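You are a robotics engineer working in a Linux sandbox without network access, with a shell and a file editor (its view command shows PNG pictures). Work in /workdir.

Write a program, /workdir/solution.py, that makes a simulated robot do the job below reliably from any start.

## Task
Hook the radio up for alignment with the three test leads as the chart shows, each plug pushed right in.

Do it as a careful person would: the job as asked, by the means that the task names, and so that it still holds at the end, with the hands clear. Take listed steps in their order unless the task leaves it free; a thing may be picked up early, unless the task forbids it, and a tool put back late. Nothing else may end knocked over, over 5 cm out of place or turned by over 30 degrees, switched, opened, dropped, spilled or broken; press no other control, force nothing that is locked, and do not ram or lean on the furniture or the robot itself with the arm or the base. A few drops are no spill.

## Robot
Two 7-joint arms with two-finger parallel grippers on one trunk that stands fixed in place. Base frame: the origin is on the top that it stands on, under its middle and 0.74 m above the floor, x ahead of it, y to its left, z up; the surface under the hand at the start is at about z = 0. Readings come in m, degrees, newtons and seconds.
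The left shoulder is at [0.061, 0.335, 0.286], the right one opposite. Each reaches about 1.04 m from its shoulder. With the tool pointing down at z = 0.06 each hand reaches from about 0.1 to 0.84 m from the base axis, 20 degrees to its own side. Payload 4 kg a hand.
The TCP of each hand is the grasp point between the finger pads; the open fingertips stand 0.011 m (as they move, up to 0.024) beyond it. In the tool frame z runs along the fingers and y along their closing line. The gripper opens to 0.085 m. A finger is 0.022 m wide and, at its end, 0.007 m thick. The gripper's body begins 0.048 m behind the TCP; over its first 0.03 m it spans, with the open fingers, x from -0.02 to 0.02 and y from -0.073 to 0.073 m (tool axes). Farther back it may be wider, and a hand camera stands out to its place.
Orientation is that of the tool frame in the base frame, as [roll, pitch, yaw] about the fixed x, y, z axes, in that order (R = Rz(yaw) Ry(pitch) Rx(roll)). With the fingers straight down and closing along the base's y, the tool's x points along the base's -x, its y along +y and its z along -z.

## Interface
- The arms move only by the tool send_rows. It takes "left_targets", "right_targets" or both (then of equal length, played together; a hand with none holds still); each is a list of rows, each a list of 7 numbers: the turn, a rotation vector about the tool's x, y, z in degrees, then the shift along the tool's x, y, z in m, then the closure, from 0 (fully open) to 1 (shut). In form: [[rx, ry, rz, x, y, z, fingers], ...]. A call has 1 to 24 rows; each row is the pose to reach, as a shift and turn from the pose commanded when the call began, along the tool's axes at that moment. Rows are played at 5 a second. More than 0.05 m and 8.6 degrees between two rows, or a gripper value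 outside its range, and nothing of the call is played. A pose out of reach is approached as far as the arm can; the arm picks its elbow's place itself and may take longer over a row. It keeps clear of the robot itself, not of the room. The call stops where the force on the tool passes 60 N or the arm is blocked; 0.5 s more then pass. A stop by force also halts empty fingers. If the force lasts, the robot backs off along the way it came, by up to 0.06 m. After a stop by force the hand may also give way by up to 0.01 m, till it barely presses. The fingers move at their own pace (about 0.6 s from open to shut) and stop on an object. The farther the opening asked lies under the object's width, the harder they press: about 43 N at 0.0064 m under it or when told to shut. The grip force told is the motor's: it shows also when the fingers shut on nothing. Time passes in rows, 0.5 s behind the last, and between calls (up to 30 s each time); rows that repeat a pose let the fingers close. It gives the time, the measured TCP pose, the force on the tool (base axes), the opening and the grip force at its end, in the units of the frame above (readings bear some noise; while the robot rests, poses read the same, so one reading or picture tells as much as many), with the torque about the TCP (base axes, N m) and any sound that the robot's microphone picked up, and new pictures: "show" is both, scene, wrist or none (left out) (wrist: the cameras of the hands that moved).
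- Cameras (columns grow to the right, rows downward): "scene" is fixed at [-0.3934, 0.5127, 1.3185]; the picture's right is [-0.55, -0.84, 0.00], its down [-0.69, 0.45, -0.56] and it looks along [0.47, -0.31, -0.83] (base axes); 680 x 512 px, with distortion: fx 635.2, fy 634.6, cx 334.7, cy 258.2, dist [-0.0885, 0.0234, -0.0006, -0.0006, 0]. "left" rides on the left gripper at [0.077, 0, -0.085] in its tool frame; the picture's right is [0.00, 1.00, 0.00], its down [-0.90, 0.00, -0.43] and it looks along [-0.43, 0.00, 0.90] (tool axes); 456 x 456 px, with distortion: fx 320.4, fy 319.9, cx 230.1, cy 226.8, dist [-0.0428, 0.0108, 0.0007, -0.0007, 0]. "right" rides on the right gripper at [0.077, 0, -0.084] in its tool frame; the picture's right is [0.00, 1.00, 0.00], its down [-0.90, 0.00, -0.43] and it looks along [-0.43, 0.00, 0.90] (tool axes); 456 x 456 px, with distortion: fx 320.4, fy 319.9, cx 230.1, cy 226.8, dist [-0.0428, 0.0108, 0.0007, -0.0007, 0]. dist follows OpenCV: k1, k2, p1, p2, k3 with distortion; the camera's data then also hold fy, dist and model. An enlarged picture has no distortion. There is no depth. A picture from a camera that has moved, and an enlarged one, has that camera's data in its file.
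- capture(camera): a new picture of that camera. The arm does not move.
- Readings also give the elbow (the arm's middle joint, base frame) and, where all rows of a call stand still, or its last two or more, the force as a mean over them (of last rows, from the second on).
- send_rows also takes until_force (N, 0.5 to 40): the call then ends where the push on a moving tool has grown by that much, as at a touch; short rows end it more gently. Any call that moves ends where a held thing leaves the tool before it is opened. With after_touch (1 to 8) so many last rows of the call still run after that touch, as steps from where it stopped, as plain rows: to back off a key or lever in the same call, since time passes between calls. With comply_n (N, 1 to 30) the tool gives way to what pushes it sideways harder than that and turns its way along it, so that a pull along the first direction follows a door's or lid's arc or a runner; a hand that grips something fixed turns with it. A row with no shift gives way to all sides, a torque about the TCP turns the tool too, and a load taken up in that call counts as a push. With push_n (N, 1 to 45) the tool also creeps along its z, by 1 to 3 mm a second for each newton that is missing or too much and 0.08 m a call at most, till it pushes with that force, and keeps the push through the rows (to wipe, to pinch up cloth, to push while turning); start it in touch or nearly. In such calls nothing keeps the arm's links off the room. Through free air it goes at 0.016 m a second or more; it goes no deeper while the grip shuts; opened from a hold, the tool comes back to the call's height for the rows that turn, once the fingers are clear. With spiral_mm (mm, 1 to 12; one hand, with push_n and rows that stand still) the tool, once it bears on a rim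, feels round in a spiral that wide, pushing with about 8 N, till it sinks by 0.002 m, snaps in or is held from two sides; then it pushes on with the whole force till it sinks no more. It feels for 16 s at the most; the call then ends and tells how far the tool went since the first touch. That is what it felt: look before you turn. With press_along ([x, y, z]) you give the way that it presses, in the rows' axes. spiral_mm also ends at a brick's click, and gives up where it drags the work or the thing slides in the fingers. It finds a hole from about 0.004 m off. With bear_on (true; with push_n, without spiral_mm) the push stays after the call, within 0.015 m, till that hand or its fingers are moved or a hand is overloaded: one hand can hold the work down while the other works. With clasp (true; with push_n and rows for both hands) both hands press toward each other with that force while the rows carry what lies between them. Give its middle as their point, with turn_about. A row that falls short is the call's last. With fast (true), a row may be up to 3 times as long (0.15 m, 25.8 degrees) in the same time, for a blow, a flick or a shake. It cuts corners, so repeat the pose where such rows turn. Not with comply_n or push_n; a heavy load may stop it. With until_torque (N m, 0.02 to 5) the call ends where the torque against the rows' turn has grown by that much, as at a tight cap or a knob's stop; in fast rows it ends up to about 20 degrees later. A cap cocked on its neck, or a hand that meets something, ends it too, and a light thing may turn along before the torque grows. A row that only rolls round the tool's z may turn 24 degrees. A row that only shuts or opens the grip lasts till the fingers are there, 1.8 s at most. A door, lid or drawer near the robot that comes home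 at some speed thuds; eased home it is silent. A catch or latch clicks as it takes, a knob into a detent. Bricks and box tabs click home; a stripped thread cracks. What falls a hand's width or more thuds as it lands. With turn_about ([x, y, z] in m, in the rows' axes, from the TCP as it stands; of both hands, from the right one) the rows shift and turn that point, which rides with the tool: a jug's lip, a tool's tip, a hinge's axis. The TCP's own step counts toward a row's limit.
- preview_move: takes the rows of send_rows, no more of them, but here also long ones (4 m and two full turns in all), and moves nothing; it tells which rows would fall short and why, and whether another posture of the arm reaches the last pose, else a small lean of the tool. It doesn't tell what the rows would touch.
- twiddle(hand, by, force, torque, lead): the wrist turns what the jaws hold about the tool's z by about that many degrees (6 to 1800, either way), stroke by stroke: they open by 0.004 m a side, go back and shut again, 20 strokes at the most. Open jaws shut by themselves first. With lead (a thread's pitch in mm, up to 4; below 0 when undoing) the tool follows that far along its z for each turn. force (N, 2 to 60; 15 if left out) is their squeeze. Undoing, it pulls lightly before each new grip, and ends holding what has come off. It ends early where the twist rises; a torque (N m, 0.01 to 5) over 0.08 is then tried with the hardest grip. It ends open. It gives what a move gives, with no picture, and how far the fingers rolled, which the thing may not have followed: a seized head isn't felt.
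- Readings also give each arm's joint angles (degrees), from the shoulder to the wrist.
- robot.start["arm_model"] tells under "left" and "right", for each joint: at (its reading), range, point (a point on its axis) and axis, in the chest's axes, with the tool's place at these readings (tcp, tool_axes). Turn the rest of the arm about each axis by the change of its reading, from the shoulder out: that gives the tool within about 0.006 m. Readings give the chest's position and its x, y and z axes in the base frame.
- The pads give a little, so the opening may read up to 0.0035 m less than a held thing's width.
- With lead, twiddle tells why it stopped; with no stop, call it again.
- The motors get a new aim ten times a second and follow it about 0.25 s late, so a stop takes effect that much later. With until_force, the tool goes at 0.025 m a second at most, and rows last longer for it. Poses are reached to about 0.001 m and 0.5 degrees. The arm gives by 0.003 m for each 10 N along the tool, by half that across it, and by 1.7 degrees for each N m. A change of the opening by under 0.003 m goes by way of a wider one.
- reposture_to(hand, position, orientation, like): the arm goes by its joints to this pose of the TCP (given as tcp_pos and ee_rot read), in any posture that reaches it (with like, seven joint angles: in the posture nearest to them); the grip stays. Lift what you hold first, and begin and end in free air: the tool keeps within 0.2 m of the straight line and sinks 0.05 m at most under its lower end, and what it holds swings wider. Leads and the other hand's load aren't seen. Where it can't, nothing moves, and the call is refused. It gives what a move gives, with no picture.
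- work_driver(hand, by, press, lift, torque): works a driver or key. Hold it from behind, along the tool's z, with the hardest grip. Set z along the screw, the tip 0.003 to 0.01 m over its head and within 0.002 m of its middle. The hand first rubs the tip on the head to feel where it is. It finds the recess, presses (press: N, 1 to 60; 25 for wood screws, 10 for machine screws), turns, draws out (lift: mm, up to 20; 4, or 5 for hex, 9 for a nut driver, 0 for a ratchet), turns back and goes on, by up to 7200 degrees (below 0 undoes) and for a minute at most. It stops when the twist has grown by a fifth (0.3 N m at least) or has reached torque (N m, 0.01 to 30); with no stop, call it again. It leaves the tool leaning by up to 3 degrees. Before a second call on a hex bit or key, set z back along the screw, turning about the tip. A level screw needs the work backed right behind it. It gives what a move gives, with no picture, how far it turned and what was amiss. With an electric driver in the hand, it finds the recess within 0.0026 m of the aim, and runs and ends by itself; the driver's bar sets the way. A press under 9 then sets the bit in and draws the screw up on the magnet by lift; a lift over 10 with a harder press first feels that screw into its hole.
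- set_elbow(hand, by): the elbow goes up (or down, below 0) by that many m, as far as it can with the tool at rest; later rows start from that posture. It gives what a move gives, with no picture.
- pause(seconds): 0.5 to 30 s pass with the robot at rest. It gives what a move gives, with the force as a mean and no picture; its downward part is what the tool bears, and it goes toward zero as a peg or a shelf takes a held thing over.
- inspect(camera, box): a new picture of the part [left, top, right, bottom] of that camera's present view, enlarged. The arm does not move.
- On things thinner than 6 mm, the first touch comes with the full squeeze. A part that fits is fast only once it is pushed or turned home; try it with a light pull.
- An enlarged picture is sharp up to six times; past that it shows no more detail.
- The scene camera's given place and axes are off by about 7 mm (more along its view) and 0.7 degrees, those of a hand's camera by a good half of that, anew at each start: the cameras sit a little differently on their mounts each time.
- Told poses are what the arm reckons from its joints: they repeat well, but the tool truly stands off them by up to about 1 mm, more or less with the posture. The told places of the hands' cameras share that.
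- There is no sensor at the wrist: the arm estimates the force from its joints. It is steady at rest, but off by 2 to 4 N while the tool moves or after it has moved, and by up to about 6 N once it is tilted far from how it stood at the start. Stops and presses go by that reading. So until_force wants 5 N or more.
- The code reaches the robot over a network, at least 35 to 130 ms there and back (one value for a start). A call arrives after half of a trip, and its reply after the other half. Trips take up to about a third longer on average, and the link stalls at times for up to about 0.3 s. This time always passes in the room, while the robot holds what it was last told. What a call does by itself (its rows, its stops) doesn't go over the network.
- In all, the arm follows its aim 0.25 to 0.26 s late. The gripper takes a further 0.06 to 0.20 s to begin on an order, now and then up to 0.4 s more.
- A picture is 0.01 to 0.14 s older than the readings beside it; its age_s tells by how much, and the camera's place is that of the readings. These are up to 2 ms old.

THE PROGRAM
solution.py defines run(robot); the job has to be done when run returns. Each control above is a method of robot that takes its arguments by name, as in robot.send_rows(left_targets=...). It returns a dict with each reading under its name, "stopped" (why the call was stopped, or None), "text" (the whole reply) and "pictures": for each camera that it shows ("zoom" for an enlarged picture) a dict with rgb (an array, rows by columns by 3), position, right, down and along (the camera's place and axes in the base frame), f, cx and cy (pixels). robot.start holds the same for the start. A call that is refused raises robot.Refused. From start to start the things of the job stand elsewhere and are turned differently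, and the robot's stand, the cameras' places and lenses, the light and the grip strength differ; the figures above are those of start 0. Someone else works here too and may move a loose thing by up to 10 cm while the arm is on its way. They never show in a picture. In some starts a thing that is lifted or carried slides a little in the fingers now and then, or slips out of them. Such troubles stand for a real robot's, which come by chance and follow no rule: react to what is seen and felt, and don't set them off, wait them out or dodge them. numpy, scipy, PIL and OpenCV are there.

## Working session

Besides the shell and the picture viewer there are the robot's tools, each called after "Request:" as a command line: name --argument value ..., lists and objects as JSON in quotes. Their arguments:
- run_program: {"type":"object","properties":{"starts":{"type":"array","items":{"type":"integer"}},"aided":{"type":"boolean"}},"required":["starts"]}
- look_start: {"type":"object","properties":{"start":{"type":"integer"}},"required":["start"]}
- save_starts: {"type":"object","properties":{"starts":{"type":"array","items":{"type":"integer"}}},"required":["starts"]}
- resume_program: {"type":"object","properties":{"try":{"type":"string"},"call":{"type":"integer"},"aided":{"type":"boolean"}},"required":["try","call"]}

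Start 0 reads:
time: 0.0
left_tcp_pos: [0.4338, 0.1538, 0.2838]
left_ee_rot: [180.0, 0.0, -179.9]
left_ft_force: [0.0, 0.0, 0.0]
left_ft_torque: [0.0, 0.0, 0.0]
left_width: 0.0851
left_finger_force: 0.1
left_joint angles: [6.9, 17.7, -24.5, 91.6, 7.6, 72.5, 147.3]
left_elbow: [0.1849, 0.3209, 0.688]
right_tcp_pos: [0.4193, -0.1888, 0.3813]
right_ee_rot: [180.0, 0.0, -180.0]
right_ft_force: [0.0, 0.0, 0.0]
right_ft_torque: [0.0, 0.0, 0.0]
right_width: 0.0851
right_finger_force: 0.0
right_joint angles: [-15.4, 15.0, -49.1, 80.8, 11.3, 89.2, 147.2]
right_elbow: [0.1579, -0.3649, 0.6938]
chest position: [-0.0001, -0.0, 0.2859]
chest axes: [[1.0, 0.0004, 0.0], [-0.0004, 1.0, 0.0], [0.0, 0.0, 1.0]]
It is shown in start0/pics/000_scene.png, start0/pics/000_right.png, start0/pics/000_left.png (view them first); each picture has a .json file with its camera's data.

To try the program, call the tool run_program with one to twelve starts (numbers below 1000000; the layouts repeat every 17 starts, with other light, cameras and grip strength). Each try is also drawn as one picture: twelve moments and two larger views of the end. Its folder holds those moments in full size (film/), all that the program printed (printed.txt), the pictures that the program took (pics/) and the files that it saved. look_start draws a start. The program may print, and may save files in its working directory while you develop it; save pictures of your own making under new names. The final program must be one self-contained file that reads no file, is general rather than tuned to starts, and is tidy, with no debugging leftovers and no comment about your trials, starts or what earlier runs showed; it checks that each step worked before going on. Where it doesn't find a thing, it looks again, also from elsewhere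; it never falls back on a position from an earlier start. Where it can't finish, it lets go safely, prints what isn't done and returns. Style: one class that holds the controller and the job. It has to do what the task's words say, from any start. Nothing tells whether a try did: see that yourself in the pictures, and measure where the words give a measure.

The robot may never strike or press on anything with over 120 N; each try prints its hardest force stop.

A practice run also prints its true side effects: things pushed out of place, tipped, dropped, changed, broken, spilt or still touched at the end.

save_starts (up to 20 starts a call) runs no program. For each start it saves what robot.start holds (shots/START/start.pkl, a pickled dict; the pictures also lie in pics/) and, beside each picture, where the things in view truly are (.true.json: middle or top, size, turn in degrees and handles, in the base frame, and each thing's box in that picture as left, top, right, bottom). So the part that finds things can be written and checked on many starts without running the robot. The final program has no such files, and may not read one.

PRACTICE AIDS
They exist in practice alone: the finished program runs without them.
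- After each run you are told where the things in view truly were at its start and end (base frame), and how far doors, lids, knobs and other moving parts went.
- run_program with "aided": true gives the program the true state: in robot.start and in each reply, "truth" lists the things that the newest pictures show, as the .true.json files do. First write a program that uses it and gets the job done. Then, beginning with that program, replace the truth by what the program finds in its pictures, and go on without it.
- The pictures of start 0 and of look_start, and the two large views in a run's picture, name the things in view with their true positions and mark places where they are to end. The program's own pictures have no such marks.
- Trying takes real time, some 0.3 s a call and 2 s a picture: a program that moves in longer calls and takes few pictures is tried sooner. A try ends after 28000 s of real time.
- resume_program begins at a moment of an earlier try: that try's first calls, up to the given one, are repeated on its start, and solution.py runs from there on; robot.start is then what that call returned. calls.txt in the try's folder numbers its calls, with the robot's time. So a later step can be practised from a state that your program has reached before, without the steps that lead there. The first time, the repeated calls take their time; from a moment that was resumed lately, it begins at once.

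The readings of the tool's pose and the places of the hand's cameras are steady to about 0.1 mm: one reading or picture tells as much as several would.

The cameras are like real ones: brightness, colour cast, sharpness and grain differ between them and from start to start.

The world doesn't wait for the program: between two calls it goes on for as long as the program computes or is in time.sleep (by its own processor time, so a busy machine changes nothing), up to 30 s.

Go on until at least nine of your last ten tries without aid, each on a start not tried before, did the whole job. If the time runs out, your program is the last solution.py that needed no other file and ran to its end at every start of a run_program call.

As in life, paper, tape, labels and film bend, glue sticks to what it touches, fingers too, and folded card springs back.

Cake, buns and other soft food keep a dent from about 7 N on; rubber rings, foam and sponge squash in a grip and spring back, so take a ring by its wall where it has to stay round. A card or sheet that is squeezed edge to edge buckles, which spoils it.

```bash
cd /workdir; ls -laR . | head -50; cat start0/pics/*.json; nproc; python3 -c "import cv2, scipy, numpy; print(cv2.__version__, scipy.__version__, numpy.__version__)"
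```

```text
.:
total 16
drwxr-xr-x  4 agent agent 4096 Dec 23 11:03 .
drwxr-xr-x 22 root  root  4096 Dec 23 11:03 ..
drwxr-xr-x  2 agent agent 4096 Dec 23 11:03 pics
drwxr-xr-x  3 agent agent 4096 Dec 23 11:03 start0

./pics:
total 8
drwxr-xr-x 2 agent agent 4096 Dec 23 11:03 .
drwxr-xr-x 4 agent agent 4096 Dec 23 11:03 ..

./start0:
total 12
drwxr-xr-x 3 agent agent 4096 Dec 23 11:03 .
drwxr-xr-x 4 agent agent 4096 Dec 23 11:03 ..
drwxr-xr-x 2 agent agent 4096 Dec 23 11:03 pics

./start0/pics:
total 1132
drwxr-xr-x 2 agent agent   4096 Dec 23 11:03 .
drwxr-xr-x 3 agent agent   4096 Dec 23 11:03 ..
-rw-r--r-- 1 agent agent    274 Jan  1  1970 000_left.json
-rw-r--r-- 1 agent agent 304587 Jan  1  1970 000_left.png
-rw-r--r-- 1 agent agent    273 Jan  1  1970 000_right.json
-rw-r--r-- 1 agent agent 325120 Jan  1  1970 000_right.png
-rw-r--r-- 1 agent agent    279 Jan  1  1970 000_scene.json
-rw-r--r-- 1 agent agent 502420 Jan  1  1970 000_scene.png
{"position": [0.3572, 0.1534, 0.3668], "right": [-0.0011, 1.0, 0.0003], "down": [0.9028, 0.0008, 0.4302], "along": [0.4302, 0.0008, -0.9028], "f": 320.4, "cx": 230.1, "cy": 226.8, "fy": 319.9, "dist": [-0.0428, 0.0108, 0.0007, -0.0007, 0], "model": "radial", "age_s": 0.021}{"position": [0.3419, -0.1888, 0.4642], "right": [-0.0006, 1.0, 0.0003], "down": [0.9023, 0.0004, 0.431], "along": [0.431, 0.0005, -0.9023], "f": 320.4, "cx": 230.1, "cy": 226.8, "fy": 319.9, "dist": [-0.0428, 0.0108, 0.0007, -0.0007, 0], "model": "radial", "age_s": 0.038}{"position": [-0.3934, 0.5127, 1.3185], "right": [-0.5461, -0.8377, 0.0], "down": [-0.6929, 0.4517, -0.562], "along": [0.4708, -0.3069, -0.8272], "f": 635.2, "cx": 334.7, "cy": 258.2, "fy": 634.6, "dist": [-0.0885, 0.0234, -0.0006, -0.0006, 0], "model": "radial", "age_s": 0.048}2
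4.12.0 1.16.1 2.3.5
```

View /workdir/start0/pics/000_scene.png

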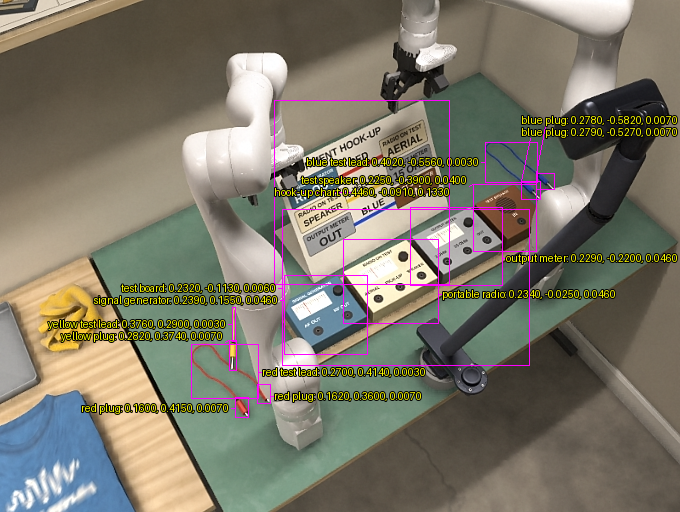

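View /workdir/start0/pics/000_right.png

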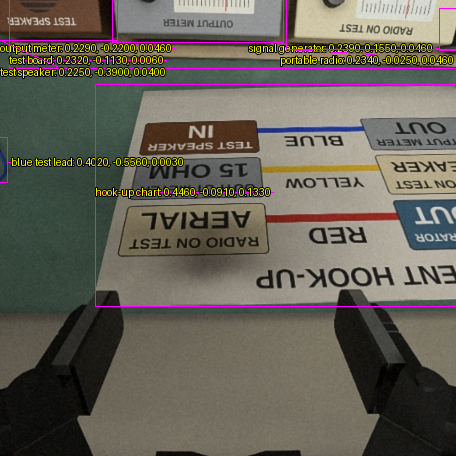

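View /workdir/start0/pics/000_left.png

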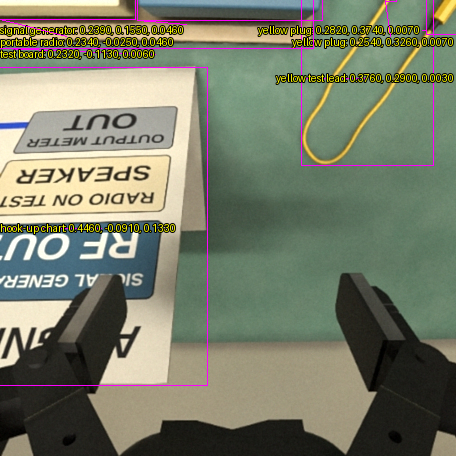

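Request:
save_starts --starts '[0,1,2,3,4,5,6,7,8,9,10,11,12,13,14,15,16]'

```text
shots/0: start.pkl, pics/000_scene.true.json, pics/000_right.true.json, pics/000_left.true.json
shots/1: start.pkl, pics/000_scene.true.json, pics/000_right.true.json, pics/000_left.true.json
shots/2: start.pkl, pics/000_scene.true.json, pics/000_right.true.json, pics/000_left.true.json
shots/3: start.pkl, pics/000_scene.true.json, pics/000_right.true.json, pics/000_left.true.json
shots/4: start.pkl, pics/000_scene.true.json, pics/000_right.true.json, pics/000_left.true.json
shots/5: start.pkl, pics/000_scene.true.json, pics/000_right.true.json, pics/000_left.true.json
shots/6: start.pkl, pics/000_scene.true.json, pics/000_right.true.json, pics/000_left.true.json
shots/7: start.pkl, pics/000_scene.true.json, pics/000_right.true.json, pics/000_left.true.json
shots/8: start.pkl, pics/000_scene.true.json, pics/000_right.true.json, pics/000_left.true.json
shots/9: start.pkl, pics/000_scene.true.json, pics/000_right.true.json, pics/000_left.true.json
shots/10: start.pkl, pics/000_scene.true.json, pics/000_right.true.json, pics/000_left.true.json
shots/11: start.pkl, pics/000_scene.true.json, pics/000_right.true.json, pics/000_left.true.json
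shots/12: start.pkl, pics/000_scene.true.json, pics/000_right.true.json, pics/000_left.true.json
shots/13: start.pkl, pics/000_scene.true.json, pics/000_right.true.json, pics/000_left.true.json
shots/14: start.pkl, pics/000_scene.true.json, pics/000_right.true.json, pics/000_left.true.json
shots/15: start.pkl, pics/000_scene.true.json, pics/000_right.true.json, pics/000_left.true.json
shots/16: start.pkl, pics/000_scene.true.json, pics/000_right.true.json, pics/000_left.true.json
```

Request:
look_start --start 1

```text
time: 0.0
left_tcp_pos: [0.4151, 0.198, 0.2749]
left_ee_rot: [-180.0, 0.0, -180.0]
left_ft_force: [0.0, 0.0, 0.0]
left_ft_torque: [0.0, 0.0, 0.0]
left_width: 0.0851
left_finger_force: 0.1
left_joint angles: [-13.5, 16.4, -43.4, 98.3, 12.0, 70.0, 147.1]
left_elbow: [0.17, 0.3639, 0.6909]
right_tcp_pos: [0.2576, -0.6151, 0.3073]
right_ee_rot: [180.0, 0.1, 179.9]
right_ft_force: [0.0, 0.0, 0.0]
right_ft_torque: [0.0, 0.0, 0.0]
right_width: 0.0851
right_finger_force: 0.1
right_joint angles: [-39.2, 5.8, 18.2, 100.6, -1.9, 73.9, -122.2]
right_elbow: [0.091, -0.3631, 0.704]
chest position: [0.0, 0.0, 0.2855]
chest axes: [[1.0, 0.0, 0.0], [0.0, 1.0, 0.0], [0.0, 0.0, 1.0]]
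pictures: runs/002_start1/pics/000_scene.png, runs/002_start1/pics/000_right.png, runs/002_start1/pics/000_left.png
```

```bash
cd /workdir; ls shots/0 shots/0/pics; cat shots/0/pics/000_scene.true.json; python3 -c "
import pickle
s=pickle.load(open('shots/0/start.pkl','rb'))
for k,v in s.items():
    if k!='pictures': print(k,v)
for k,v in s['pictures'].items(): print(k,{a:(b if a!='rgb' else b.shape) for a,b in v.items()})
"
```

```text
shots/0:
pics
start.pkl

shots/0/pics:
000_left.json
000_left.png
000_left.true.json
000_right.json
000_right.png
000_right.true.json
000_scene.json
000_scene.png
000_scene.true.json
{"time_s": 0.0, "things": [{"name": "red test lead", "centre": [0.27, 0.414, 0.003], "corners": [[0.184, 0.416, 0.007], [0.186, 0.361, 0.007], [0.344, 0.417, 0.002], [0.334, 0.452, 0.002]], "top_z": 0.007, "box": [191, 344, 258, 398]}, {"name": "red plug", "centre": [0.16, 0.415, 0.007], "size": [0.014, 0.014, 0.052], "yaw": -88.0, "tilt": 90, "foot_top_z": [0.0, 0.014], "box": [235, 397, 248, 417]}, {"name": "red plug", "centre": [0.162, 0.36, 0.007], "size": [0.014, 0.014, 0.052], "yaw": -88.0, "tilt": 90, "foot_top_z": [0.0, 0.014], "box": [257, 384, 270, 403]}, {"name": "yellow test lead", "centre": [0.376, 0.29, 0.003], "corners": [[0.284, 0.31, 0.007], [0.424, 0.239, 0.002], [0.45, 0.27, 0.002], [0.311, 0.357, 0.007]], "top_z": 0.007, "box": [232, 307, 235, 341]}, {"name": "yellow plug", "centre": [0.282, 0.374, 0.007], "size": [0.014, 0.014, 0.072], "yaw": -120.0, "tilt": 90, "foot_top_z": [0.0, 0.014], "box": [229, 340, 236, 370]}, {"name": "yellow plug", "centre": [0.254, 0.326, 0.007], "size": [0.014, 0.014, 0.072], "yaw": -119.0, "tilt": 90, "foot_top_z": [0.0, 0.014]}, {"name": "blue test lead", "centre": [0.402, -0.556, 0.003], "corners": [[0.313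, -0.528, 0.007], [0.312, -0.582, 0.007], [0.468, -0.576, 0.002], [0.468, -0.53, 0.002]], "top_z": 0.007, "box": [485, 142, 537, 182]}, {"name": "blue plug", "centre": [0.279, -0.527, 0.007], "size": [0.014, 0.014, 0.072], "yaw": -91.0, "tilt": 90, "foot_top_z": [0.0, 0.014], "box": [521, 181, 540, 199]}, {"name": "blue plug", "centre": [0.278, -0.582, 0.007], "size": [0.014, 0.014, 0.072], "yaw": -91.0, "tilt": 90, "foot_top_z": [0.0, 0.014], "box": [536, 173, 554, 189]}, {"name": "signal generator", "centre": [0.239, 0.155, 0.046], "size": [0.15, 0.13, 0.068], "yaw": -91.0, "tilt": 0, "foot_top_z": [0.012, 0.08], "box": [284, 275, 367, 354]}, {"name": "hook-up chart", "centre": [0.446, -0.091, 0.133], "size": [0.42, 0.193, 0.265], "yaw": -89.0, "tilt": 0, "foot_top_z": [0.0, 0.265], "box": [274, 100, 449, 284]}, {"name": "portable radio", "centre": [0.234, -0.025, 0.046], "size": [0.18, 0.13, 0.068], "yaw": -91.0, "tilt": 0, "foot_top_z": [0.012, 0.08], "box": [343, 239, 438, 323]}, {"name": "output meter", "centre": [0.229, -0.22, 0.046], "size": [0.18, 0.13, 0.068], "yaw": -91.0, "tilt": 0, "foot_top_z": [0.012, 0.08], "box": [410, 207, 502, 285]}, {"name": "test board", "centre": [0.232, -0.113, 0.006], "size": [0.7, 0.17, 0.012], "yaw": -91.0, "tilt": 0, "foot_top_z": [0.0, 0.012], "box": [282, 209, 529, 365]}, {"name": "test speaker", "centre": [0.225, -0.39, 0.04], "size": [0.13, 0.13, 0.056], "yaw": -91.0, "tilt": 0, "foot_top_z": [0.012, 0.068], "box": [473, 184, 536, 251]}]}stopped None
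text time: 0.0
left_tcp_pos: [0.4338, 0.1538, 0.2838]
left_ee_rot: [180.0, 0.0, -179.9]
left_ft_force: [0.0, 0.0, 0.0]
left_ft_torque: [0.0, 0.0, 0.0]
left_width: 0.0851
left_finger_force: 0.1
left_joint angles: [6.9, 17.7, -24.5, 91.6, 7.6, 72.5, 147.3]
left_elbow: [0.1849, 0.3209, 0.688]
right_tcp_pos: [0.4193, -0.1888, 0.3813]
right_ee_rot: [180.0, 0.0, -180.0]
right_ft_force: [0.0, 0.0, 0.0]
right_ft_torque: [0.0, 0.0, 0.0]
right_width: 0.0851
right_finger_force: 0.0
right_joint angles: [-15.4, 15.0, -49.1, 80.8, 11.3, 89.2, 147.2]
right_elbow: [0.1579, -0.3649, 0.6938]
chest position: [-0.0001, -0.0, 0.2859]
chest axes: [[1.0, 0.0004, 0.0], [-0.0004, 1.0, 0.0], [0.0, 0.0, 1.0]]
time 0.0
left_tcp_pos [0.4338, 0.1538, 0.2838]
left_ee_rot [180.0, 0.0, -179.9]
left_ft_force [0.0, 0.0, 0.0]
left_ft_torque [0.0, 0.0, 0.0]
left_width 0.0851
left_finger_force 0.1
left_joint angles [6.9, 17.7, -24.5, 91.6, 7.6, 72.5, 147.3]
left_elbow [0.1849, 0.3209, 0.688]
right_tcp_pos [0.4193, -0.1888, 0.3813]
right_ee_rot [180.0, 0.0, -180.0]
right_ft_force [0.0, 0.0, 0.0]
right_ft_torque [0.0, 0.0, 0.0]
right_width 0.0851
right_finger_force 0.0
right_joint angles [-15.4, 15.0, -49.1, 80.8, 11.3, 89.2, 147.2]
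right_elbow [0.1579, -0.3649, 0.6938]
chest position [-0.0001, -0.0, 0.2859]
chest axes [[1.0, 0.0004, 0.0], [-0.0004, 1.0, 0.0], [0.0, 0.0, 1.0]]
arm_model {'left': {'at': [6.91, 17.67, -24.47, 91.55, 7.61, 72.47, 147.29], 'range': [[-175.0, 175.0], [-126.0, 126.0], [-175.0, 175.0], [2.0, 145.0], [-175.0, 175.0], [-117.0, 117.0], [-175.0, 175.0]], 'point': [[0.06, 0.33, -0.1283], [0.0606, 0.3353, 0.0], [0.1248, 0.334, 0.2005], [0.185, 0.3209, 0.4017], [0.3491, 0.2082, 0.3396], [0.434, 0.1535, 0.3076], [0.4339, 0.1535, 0.1402]], 'axis': [[0.0, 0.0, -1.0], [0.1203, 0.9927, 0.0], [0.3013, -0.0365, 0.9528], [0.5013, 0.8561, -0.1257], [0.8027, -0.5144, -0.3019], [0.5397, 0.8419, 0.0006], [-0.0003, 0.0008, -1.0]], 'slides': [False, False, False, False, False, False, False], 'tcp': [0.4339, 0.1537, -0.0019], 'tool_axes': [[-1.0, -0.0008, 0.0003], [-0.0008, 1.0, 0.0008], [-0.0003, 0.0008, -1.0]]}, 'right': {'at': [-15.43, 14.98, -49.08, 80.81, 11.26, 89.21, 147.2], 'range': [[-175.0, 175.0], [-126.0, 126.0], [-175.0, 175.0], [2.0, 145.0], [-175.0, 175.0], [-117.0, 117.0], [-175.0, 175.0]], 'point': [[0.06, -0.33, -0.1283], [0.0586, -0.3352, 0.0], [0.1093, -0.3558, 0.2033], [0.1583, -0.365, 0.4077], [0.3301, -0.2468, 0.4063], [0.419, -0.1892, 0.405], [0.4191, -0.1889, 0.2375]], 'axis': [[0.0, 0.0, 1.0], [0.266, 0.964, 0.0], [-0.2492, 0.0687, -0.966], [-0.5295, 0.8255, 0.1953], [-0.8403, -0.542, 0.0128], [-0.542, 0.8404, 0.0002], [-0.0008, -0.0007, 1.0]], 'slides': [False, False, False, False, False, False, False], 'tcp': [0.4192, -0.1888, 0.0955], 'tool_axes': [[-1.0, -0.0004, -0.0008], [-0.0004, 1.0, 0.0007], [0.0008, 0.0007, -1.0]]}}
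scene {'position': array([-0.3934,  0.5127,  1.3185]), 'right': array([-0.5461, -0.8377,  0.    ]), 'down': array([-0.6929,  0.4517, -0.562 ]), 'along': array([ 0.4708, -0.3069, -0.8272]), 'f': 635.2, 'cx': 334.7, 'cy': 258.2, 'fy': 634.6, 'dist': array([-0.0885,  0.0234, -0.0006, -0.0006,  0.    ]), 'model': 'radial', 'age_s': 0.048, 'rgb': (512, 680, 3)}
right {'position': array([ 0.3419, -0.1888,  0.4642]), 'right': array([-6.e-04,  1.e+00,  3.e-04]), 'down': array([9.023e-01, 4.000e-04, 4.310e-01]), 'along': array([ 4.310e-01,  5.000e-04, -9.023e-01]), 'f': 320.4, 'cx': 230.1, 'cy': 226.8, 'fy': 319.9, 'dist': array([-0.0428,  0.0108,  0.0007, -0.0007,  0.    ]), 'model': 'radial', 'age_s': 0.038, 'rgb': (456, 456, 3)}
left {'position': array([0.3572, 0.1534, 0.3668]), 'right': array([-1.1e-03,  1.0e+00,  3.0e-04]), 'down': array([9.028e-01, 8.000e-04, 4.302e-01]), 'along': array([ 4.302e-01,  8.000e-04, -9.028e-01]), 'f': 320.4, 'cx': 230.1, 'cy': 226.8, 'fy': 319.9, 'dist': array([-0.0428,  0.0108,  0.0007, -0.0007,  0.    ]), 'model': 'radial', 'age_s': 0.021, 'rgb': (456, 456, 3)}
```

View /workdir/runs/002_start1/pics/000_scene.png

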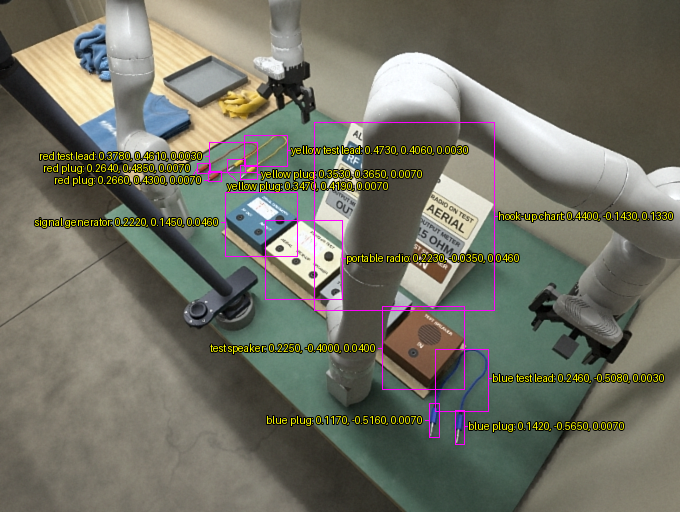

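```bash
cd /workdir; mkdir -p dev; cat > dev/mont.py <<'E'
import pickle, json, numpy as np, cv2
ims=[]
for i in range(17):
    s=pickle.load(open(f'shots/{i}/start.pkl','rb'))
    p=s['pictures']['scene']
    print(i,'cam',p['position'],p['f'],p['rgb'].shape,'L',s['left_tcp_pos'],s['left_ee_rot'],'R',s['right_tcp_pos'],s['right_ee_rot'], s['chest position'], s['arm_model']['left']['point'][0], s['pictures']['left']['f'], s['pictures']['left']['rgb'].shape)
    im=p['rgb'][:,:,::-1].copy(); im=cv2.resize(im,(680,512)); cv2.putText(im,str(i),(5,25),0,1,(0,0,255),2); ims.append(im)
    th={}
    for c in ['scene','left','right']:
        for t in json.load(open(f'shots/{i}/pics/000_{c}.true.json'))['things']:
            th[(t['name'],tuple(t['centre']))]=t
    for k,t in sorted(th.items()):
        if 'lead' in k[0]: continue
        print('    ',t['name'],t['centre'],t.get('size'),t.get('yaw'))
ims.append(np.zeros_like(ims[0]))
for j in range(3):
    cv2.imwrite(f'dev/m{j}.png',np.vstack([np.hstack(ims[j*6+r*3:j*6+r*3+3]) for r in range(2)]))
E
python3 dev/mont.py > dev/layouts.txt; grep cam dev/layouts.txt; head -66 dev/layouts.txt | grep -v cam
```

```text
0 cam [-0.3934  0.5127  1.3185] 635.2 (512, 680, 3) L [0.4338, 0.1538, 0.2838] [180.0, 0.0, -179.9] R [0.4193, -0.1888, 0.3813] [180.0, 0.0, -180.0] [-0.0001, -0.0, 0.2859] [0.06, 0.33, -0.1283] 320.4 (456, 456, 3)
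1 cam [-0.2303 -0.564   0.9678] 451.1 (512, 680, 3) L [0.4151, 0.198, 0.2749] [-180.0, 0.0, -180.0] R [0.2576, -0.6151, 0.3073] [180.0, 0.1, 179.9] [0.0, 0.0, 0.2855] [0.06, 0.33, -0.1283] 320.4 (456, 456, 3)
2 cam [-0.2496  0.6752  1.0695] 482.7 (512, 680, 3) L [0.2072, 0.7821, 0.296] [-179.9, 0.0, -179.9] R [0.376, 0.014, 0.3416] [-180.0, 0.0, 180.0] [0.0001, 0.0, 0.286] [0.06, 0.33, -0.1283] 320.4 (456, 456, 3)
3 cam [-0.0947  0.0071  0.7977] 375.1 (512, 680, 3) L [0.0985, 0.7996, 0.2859] [-179.9, 0.0, -180.0] R [0.3762, 0.0084, 0.3638] [180.0, 0.0, -180.0] [0.0001, -0.0002, 0.2858] [0.06, 0.33, -0.1283] 320.4 (456, 456, 3)
4 cam [-0.1299  0.2334  1.2025] 505.2 (512, 680, 3) L [0.4579, 0.432, 0.3135] [-180.0, -0.1, -180.0] R [0.3727, -0.0475, 0.3076] [180.0, -0.3, -179.8] [0.0002, -0.0001, 0.2857] [0.06, 0.33, -0.1283] 320.4 (456, 456, 3)
5 cam [-0.0903  0.0049  0.8015] 368.2 (512, 680, 3) L [0.3495, 0.4633, 0.3553] [180.0, 0.1, -180.0] R [0.3759, -0.006, 0.3315] [-180.0, 0.0, 180.0] [-0.0002, -0.0, 0.2859] [0.06, 0.33, -0.1283] 320.4 (456, 456, 3)
6 cam [-0.4103  1.0036  0.607 ] 610.9 (512, 680, 3) L [0.0623, 0.6761, 0.3259] [-180.0, 0.0, 180.0] R [0.3724, 0.0535, 0.3057] [180.0, 0.0, -180.0] [0.0001, -0.0, 0.2858] [0.06, 0.33, -0.1283] 320.4 (456, 456, 3)
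7 cam [-0.278  -0.3659  1.0396] 476.0 (512, 680, 3) L [0.065, 0.8014, 0.2732] [-180.0, 0.0, 180.0] R [0.3756, 0.0127, 0.331] [-180.0, 0.0, -179.9] [-0.0, -0.0, 0.2857] [0.06, 0.33, -0.1283] 320.4 (456, 456, 3)
8 cam [-0.1566  0.2628  1.2255] 525.3 (512, 680, 3) L [0.0623, 0.6762, 0.3608] [-180.0, 0.0, 179.9] R [0.3748, 0.022, 0.3484] [-179.9, -0.1, -179.9] [-0.0001, -0.0002, 0.2859] [0.06, 0.33, -0.1283] 320.4 (456, 456, 3)
9 cam [-9.520e-02 -4.000e-04  7.969e-01] 288.7 (512, 680, 3) L [0.4859, 0.2432, 0.2868] [-179.9, 0.0, -180.0] R [0.3611, -0.1056, 0.3779] [-180.0, 0.0, -179.9] [-0.0002, -0.0001, 0.2858] [0.06, 0.33, -0.1283] 320.4 (456, 456, 3)
10 cam [-0.0995 -0.0206  0.7962] 283.5 (512, 680, 3) L [0.4519, 0.0842, 0.335] [-180.0, 0.0, -180.0] R [0.1439, -0.6642, 0.3439] [-179.9, 0.0, 180.0] [0.0001, -0.0, 0.2857] [0.06, 0.33, -0.1283] 320.4 (456, 456, 3)
11 cam [-0.3719  0.5453  0.8319] 597.5 (512, 680, 3) L [0.4127, 0.202, 0.342] [-179.9, 0.1, 180.0] R [0.4357, -0.1463, 0.3507] [180.0, 0.0, 180.0] [-0.0, 0.0, 0.2857] [0.06, 0.33, -0.1283] 320.4 (456, 456, 3)
12 cam [-0.2498  0.5412  0.8531] 522.2 (512, 680, 3) L [0.4597, 0.0232, 0.3828] [-179.9, 0.2, -179.9] R [0.2344, -0.6276, 0.3577] [180.0, 0.0, 179.9] [0.0002, 0.0001, 0.2858] [0.06, 0.33, -0.1283] 320.4 (456, 456, 3)
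13 cam [-0.2296 -0.4843  1.0165] 472.6 (512, 680, 3) L [0.4112, 0.4814, 0.2779] [180.0, -0.1, -180.0] R [0.3872, -0.454, 0.351] [179.9, 0.0, -180.0] [-0.0001, -0.0001, 0.2856] [0.06, 0.33, -0.1283] 320.4 (456, 456, 3)
14 cam [-0.1428 -0.013   1.202 ] 473.0 (512, 680, 3) L [0.4164, 0.1939, 0.3299] [180.0, -0.1, -180.0] R [0.2526, -0.6172, 0.3701] [-180.0, 0.0, -180.0] [0.0001, -0.0002, 0.2859] [0.06, 0.33, -0.1283] 320.4 (456, 456, 3)
15 cam [-0.2602  0.7134  1.3268] 576.7 (512, 680, 3) L [0.4136, 0.1989, 0.3746] [-179.9, -0.1, 180.0] R [0.4457, -0.1135, 0.3152] [-180.0, 0.1, 180.0] [0.0001, 0.0, 0.2858] [0.06, 0.33, -0.1283] 320.4 (456, 456, 3)
16 cam [-0.3723  0.4936  0.89  ] 538.3 (512, 680, 3) L [0.4008, 0.225, 0.3615] [-180.0, 0.0, 180.0] R [0.3384, -0.542, 0.3635] [-179.9, 0.0, -180.0] [0.0, 0.0, 0.2857] [0.06, 0.33, -0.1283] 320.4 (456, 456, 3)
     blue plug [0.278, -0.582, 0.007] [0.014, 0.014, 0.072] -91.0
     blue plug [0.279, -0.527, 0.007] [0.014, 0.014, 0.072] -91.0
     hook-up chart [0.446, -0.091, 0.133] [0.42, 0.193, 0.265] -89.0
     output meter [0.229, -0.22, 0.046] [0.18, 0.13, 0.068] -91.0
     portable radio [0.234, -0.025, 0.046] [0.18, 0.13, 0.068] -91.0
     red plug [0.16, 0.415, 0.007] [0.014, 0.014, 0.052] -88.0
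     red plug [0.162, 0.36, 0.007] [0.014, 0.014, 0.052] -88.0
     signal generator [0.239, 0.155, 0.046] [0.15, 0.13, 0.068] -91.0
     test board [0.232, -0.113, 0.006] [0.7, 0.17, 0.012] -91.0
     test speaker [0.225, -0.39, 0.04] [0.13, 0.13, 0.056] -91.0
     yellow plug [0.254, 0.326, 0.007] [0.014, 0.014, 0.072] -119.0
     yellow plug [0.282, 0.374, 0.007] [0.014, 0.014, 0.072] -120.0
     blue plug [0.117, -0.516, 0.007] [0.014, 0.014, 0.072] -63.0
     blue plug [0.142, -0.565, 0.007] [0.014, 0.014, 0.072] -63.0
     hook-up chart [0.44, -0.143, 0.133] [0.42, 0.193, 0.265] -91.0
     portable radio [0.223, -0.035, 0.046] [0.18, 0.13, 0.068] -90.0
     red plug [0.264, 0.485, 0.007] [0.014, 0.014, 0.052] -89.0
     red plug [0.266, 0.43, 0.007] [0.014, 0.014, 0.052] -89.0
     signal generator [0.222, 0.145, 0.046] [0.15, 0.13, 0.068] -90.0
     test speaker [0.225, -0.4, 0.04] [0.13, 0.13, 0.056] -90.0
     yellow plug [0.347, 0.419, 0.007] [0.014, 0.014, 0.072] -85.0
     yellow plug [0.353, 0.365, 0.007] [0.014, 0.014, 0.072] -83.0
     blue plug [0.167, -0.415, 0.007] [0.014, 0.014, 0.072] -64.0
     blue plug [0.192, -0.464, 0.007] [0.014, 0.014, 0.072] -64.0
     folded blue t-shirt [0.238, 0.988, 0.029] [0.286, 0.372, 0.02] -89.0
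     folded blue t-shirt [0.245, 0.991, 0.009] [0.286, 0.372, 0.02] -91.0
     hook-up chart [0.444, 0.036, 0.133] [0.42, 0.193, 0.265] -91.0
     output meter [0.23, -0.052, 0.046] [0.18, 0.13, 0.068] -90.0
     portable radio [0.23, 0.143, 0.046] [0.18, 0.13, 0.068] -90.0
     red plug [0.167, 0.576, 0.007] [0.014, 0.014, 0.052] -120.0
     red plug [0.195, 0.624, 0.007] [0.014, 0.014, 0.052] -120.0
     test board [0.23, 0.055, 0.006] [0.7, 0.17, 0.012] -90.0
     test speaker [0.23, -0.222, 0.04] [0.13, 0.13, 0.056] -90.0
     yellow plug [0.308, 0.546, 0.007] [0.014, 0.014, 0.072] -84.0
     yellow plug [0.314, 0.492, 0.007] [0.014, 0.014, 0.072] -84.0
     blue plug [0.342, -0.44, 0.007] [0.014, 0.014, 0.072] -68.0
     blue plug [0.363, -0.491, 0.007] [0.014, 0.014, 0.072] -68.0
     folded blue t-shirt [0.239, 0.938, 0.029] [0.286, 0.372, 0.02] -89.0
     folded blue t-shirt [0.246, 0.941, 0.009] [0.286, 0.372, 0.02] -91.0
     hook-up chart [0.44, 0.068, 0.133] [0.42, 0.193, 0.265] -89.0
     output meter [0.225, -0.117, 0.046] [0.18, 0.13, 0.068] -91.0
     portable radio [0.229, 0.077, 0.046] [0.18, 0.13, 0.068] -91.0
     red plug [0.249, 0.554, 0.007] [0.014, 0.014, 0.052] -102.0
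     red plug [0.251, 0.602, 0.007] [0.014, 0.014, 0.052] -102.0
     signal generator [0.234, 0.257, 0.046] [0.15, 0.13, 0.068] -91.0
     test board [0.227, -0.01, 0.006] [0.7, 0.17, 0.012] -91.0
     yellow plug [0.152, 0.526, 0.007] [0.014, 0.014, 0.072] -61.0
     blue plug [0.313, -0.514, 0.007] [0.014, 0.014, 0.072] -108.0
     blue plug [0.33, -0.462, 0.007] [0.014, 0.014, 0.072] -108.0
     hook-up chart [0.444, 0.137, 0.133] [0.42, 0.193, 0.265] -91.0
     output meter [0.231, -0.116, 0.046] [0.18, 0.13, 0.068] -89.0
     portable radio [0.229, 0.079, 0.046] [0.18, 0.13, 0.068] -89.0
     red plug [0.31, 0.602, 0.007] [0.014, 0.014, 0.052] -82.0
     red plug [0.318, 0.548, 0.007] [0.014, 0.014, 0.052] -82.0
     signal generator [0.227, 0.259, 0.046] [0.15, 0.13, 0.068] -89.0
     test board [0.23, -0.009, 0.006] [0.7, 0.17, 0.012] -89.0
     test speaker [0.233, -0.286, 0.04] [0.13, 0.13, 0.056] -89.0
     yellow plug [0.327, 0.473, 0.007] [0.014, 0.014, 0.072] -75.0
     yellow plug [0.341, 0.42, 0.007] [0.014, 0.014, 0.072] -75.0
     blue plug [0.175, -0.432, 0.007] [0.014, 0.014, 0.072] -99.0
```

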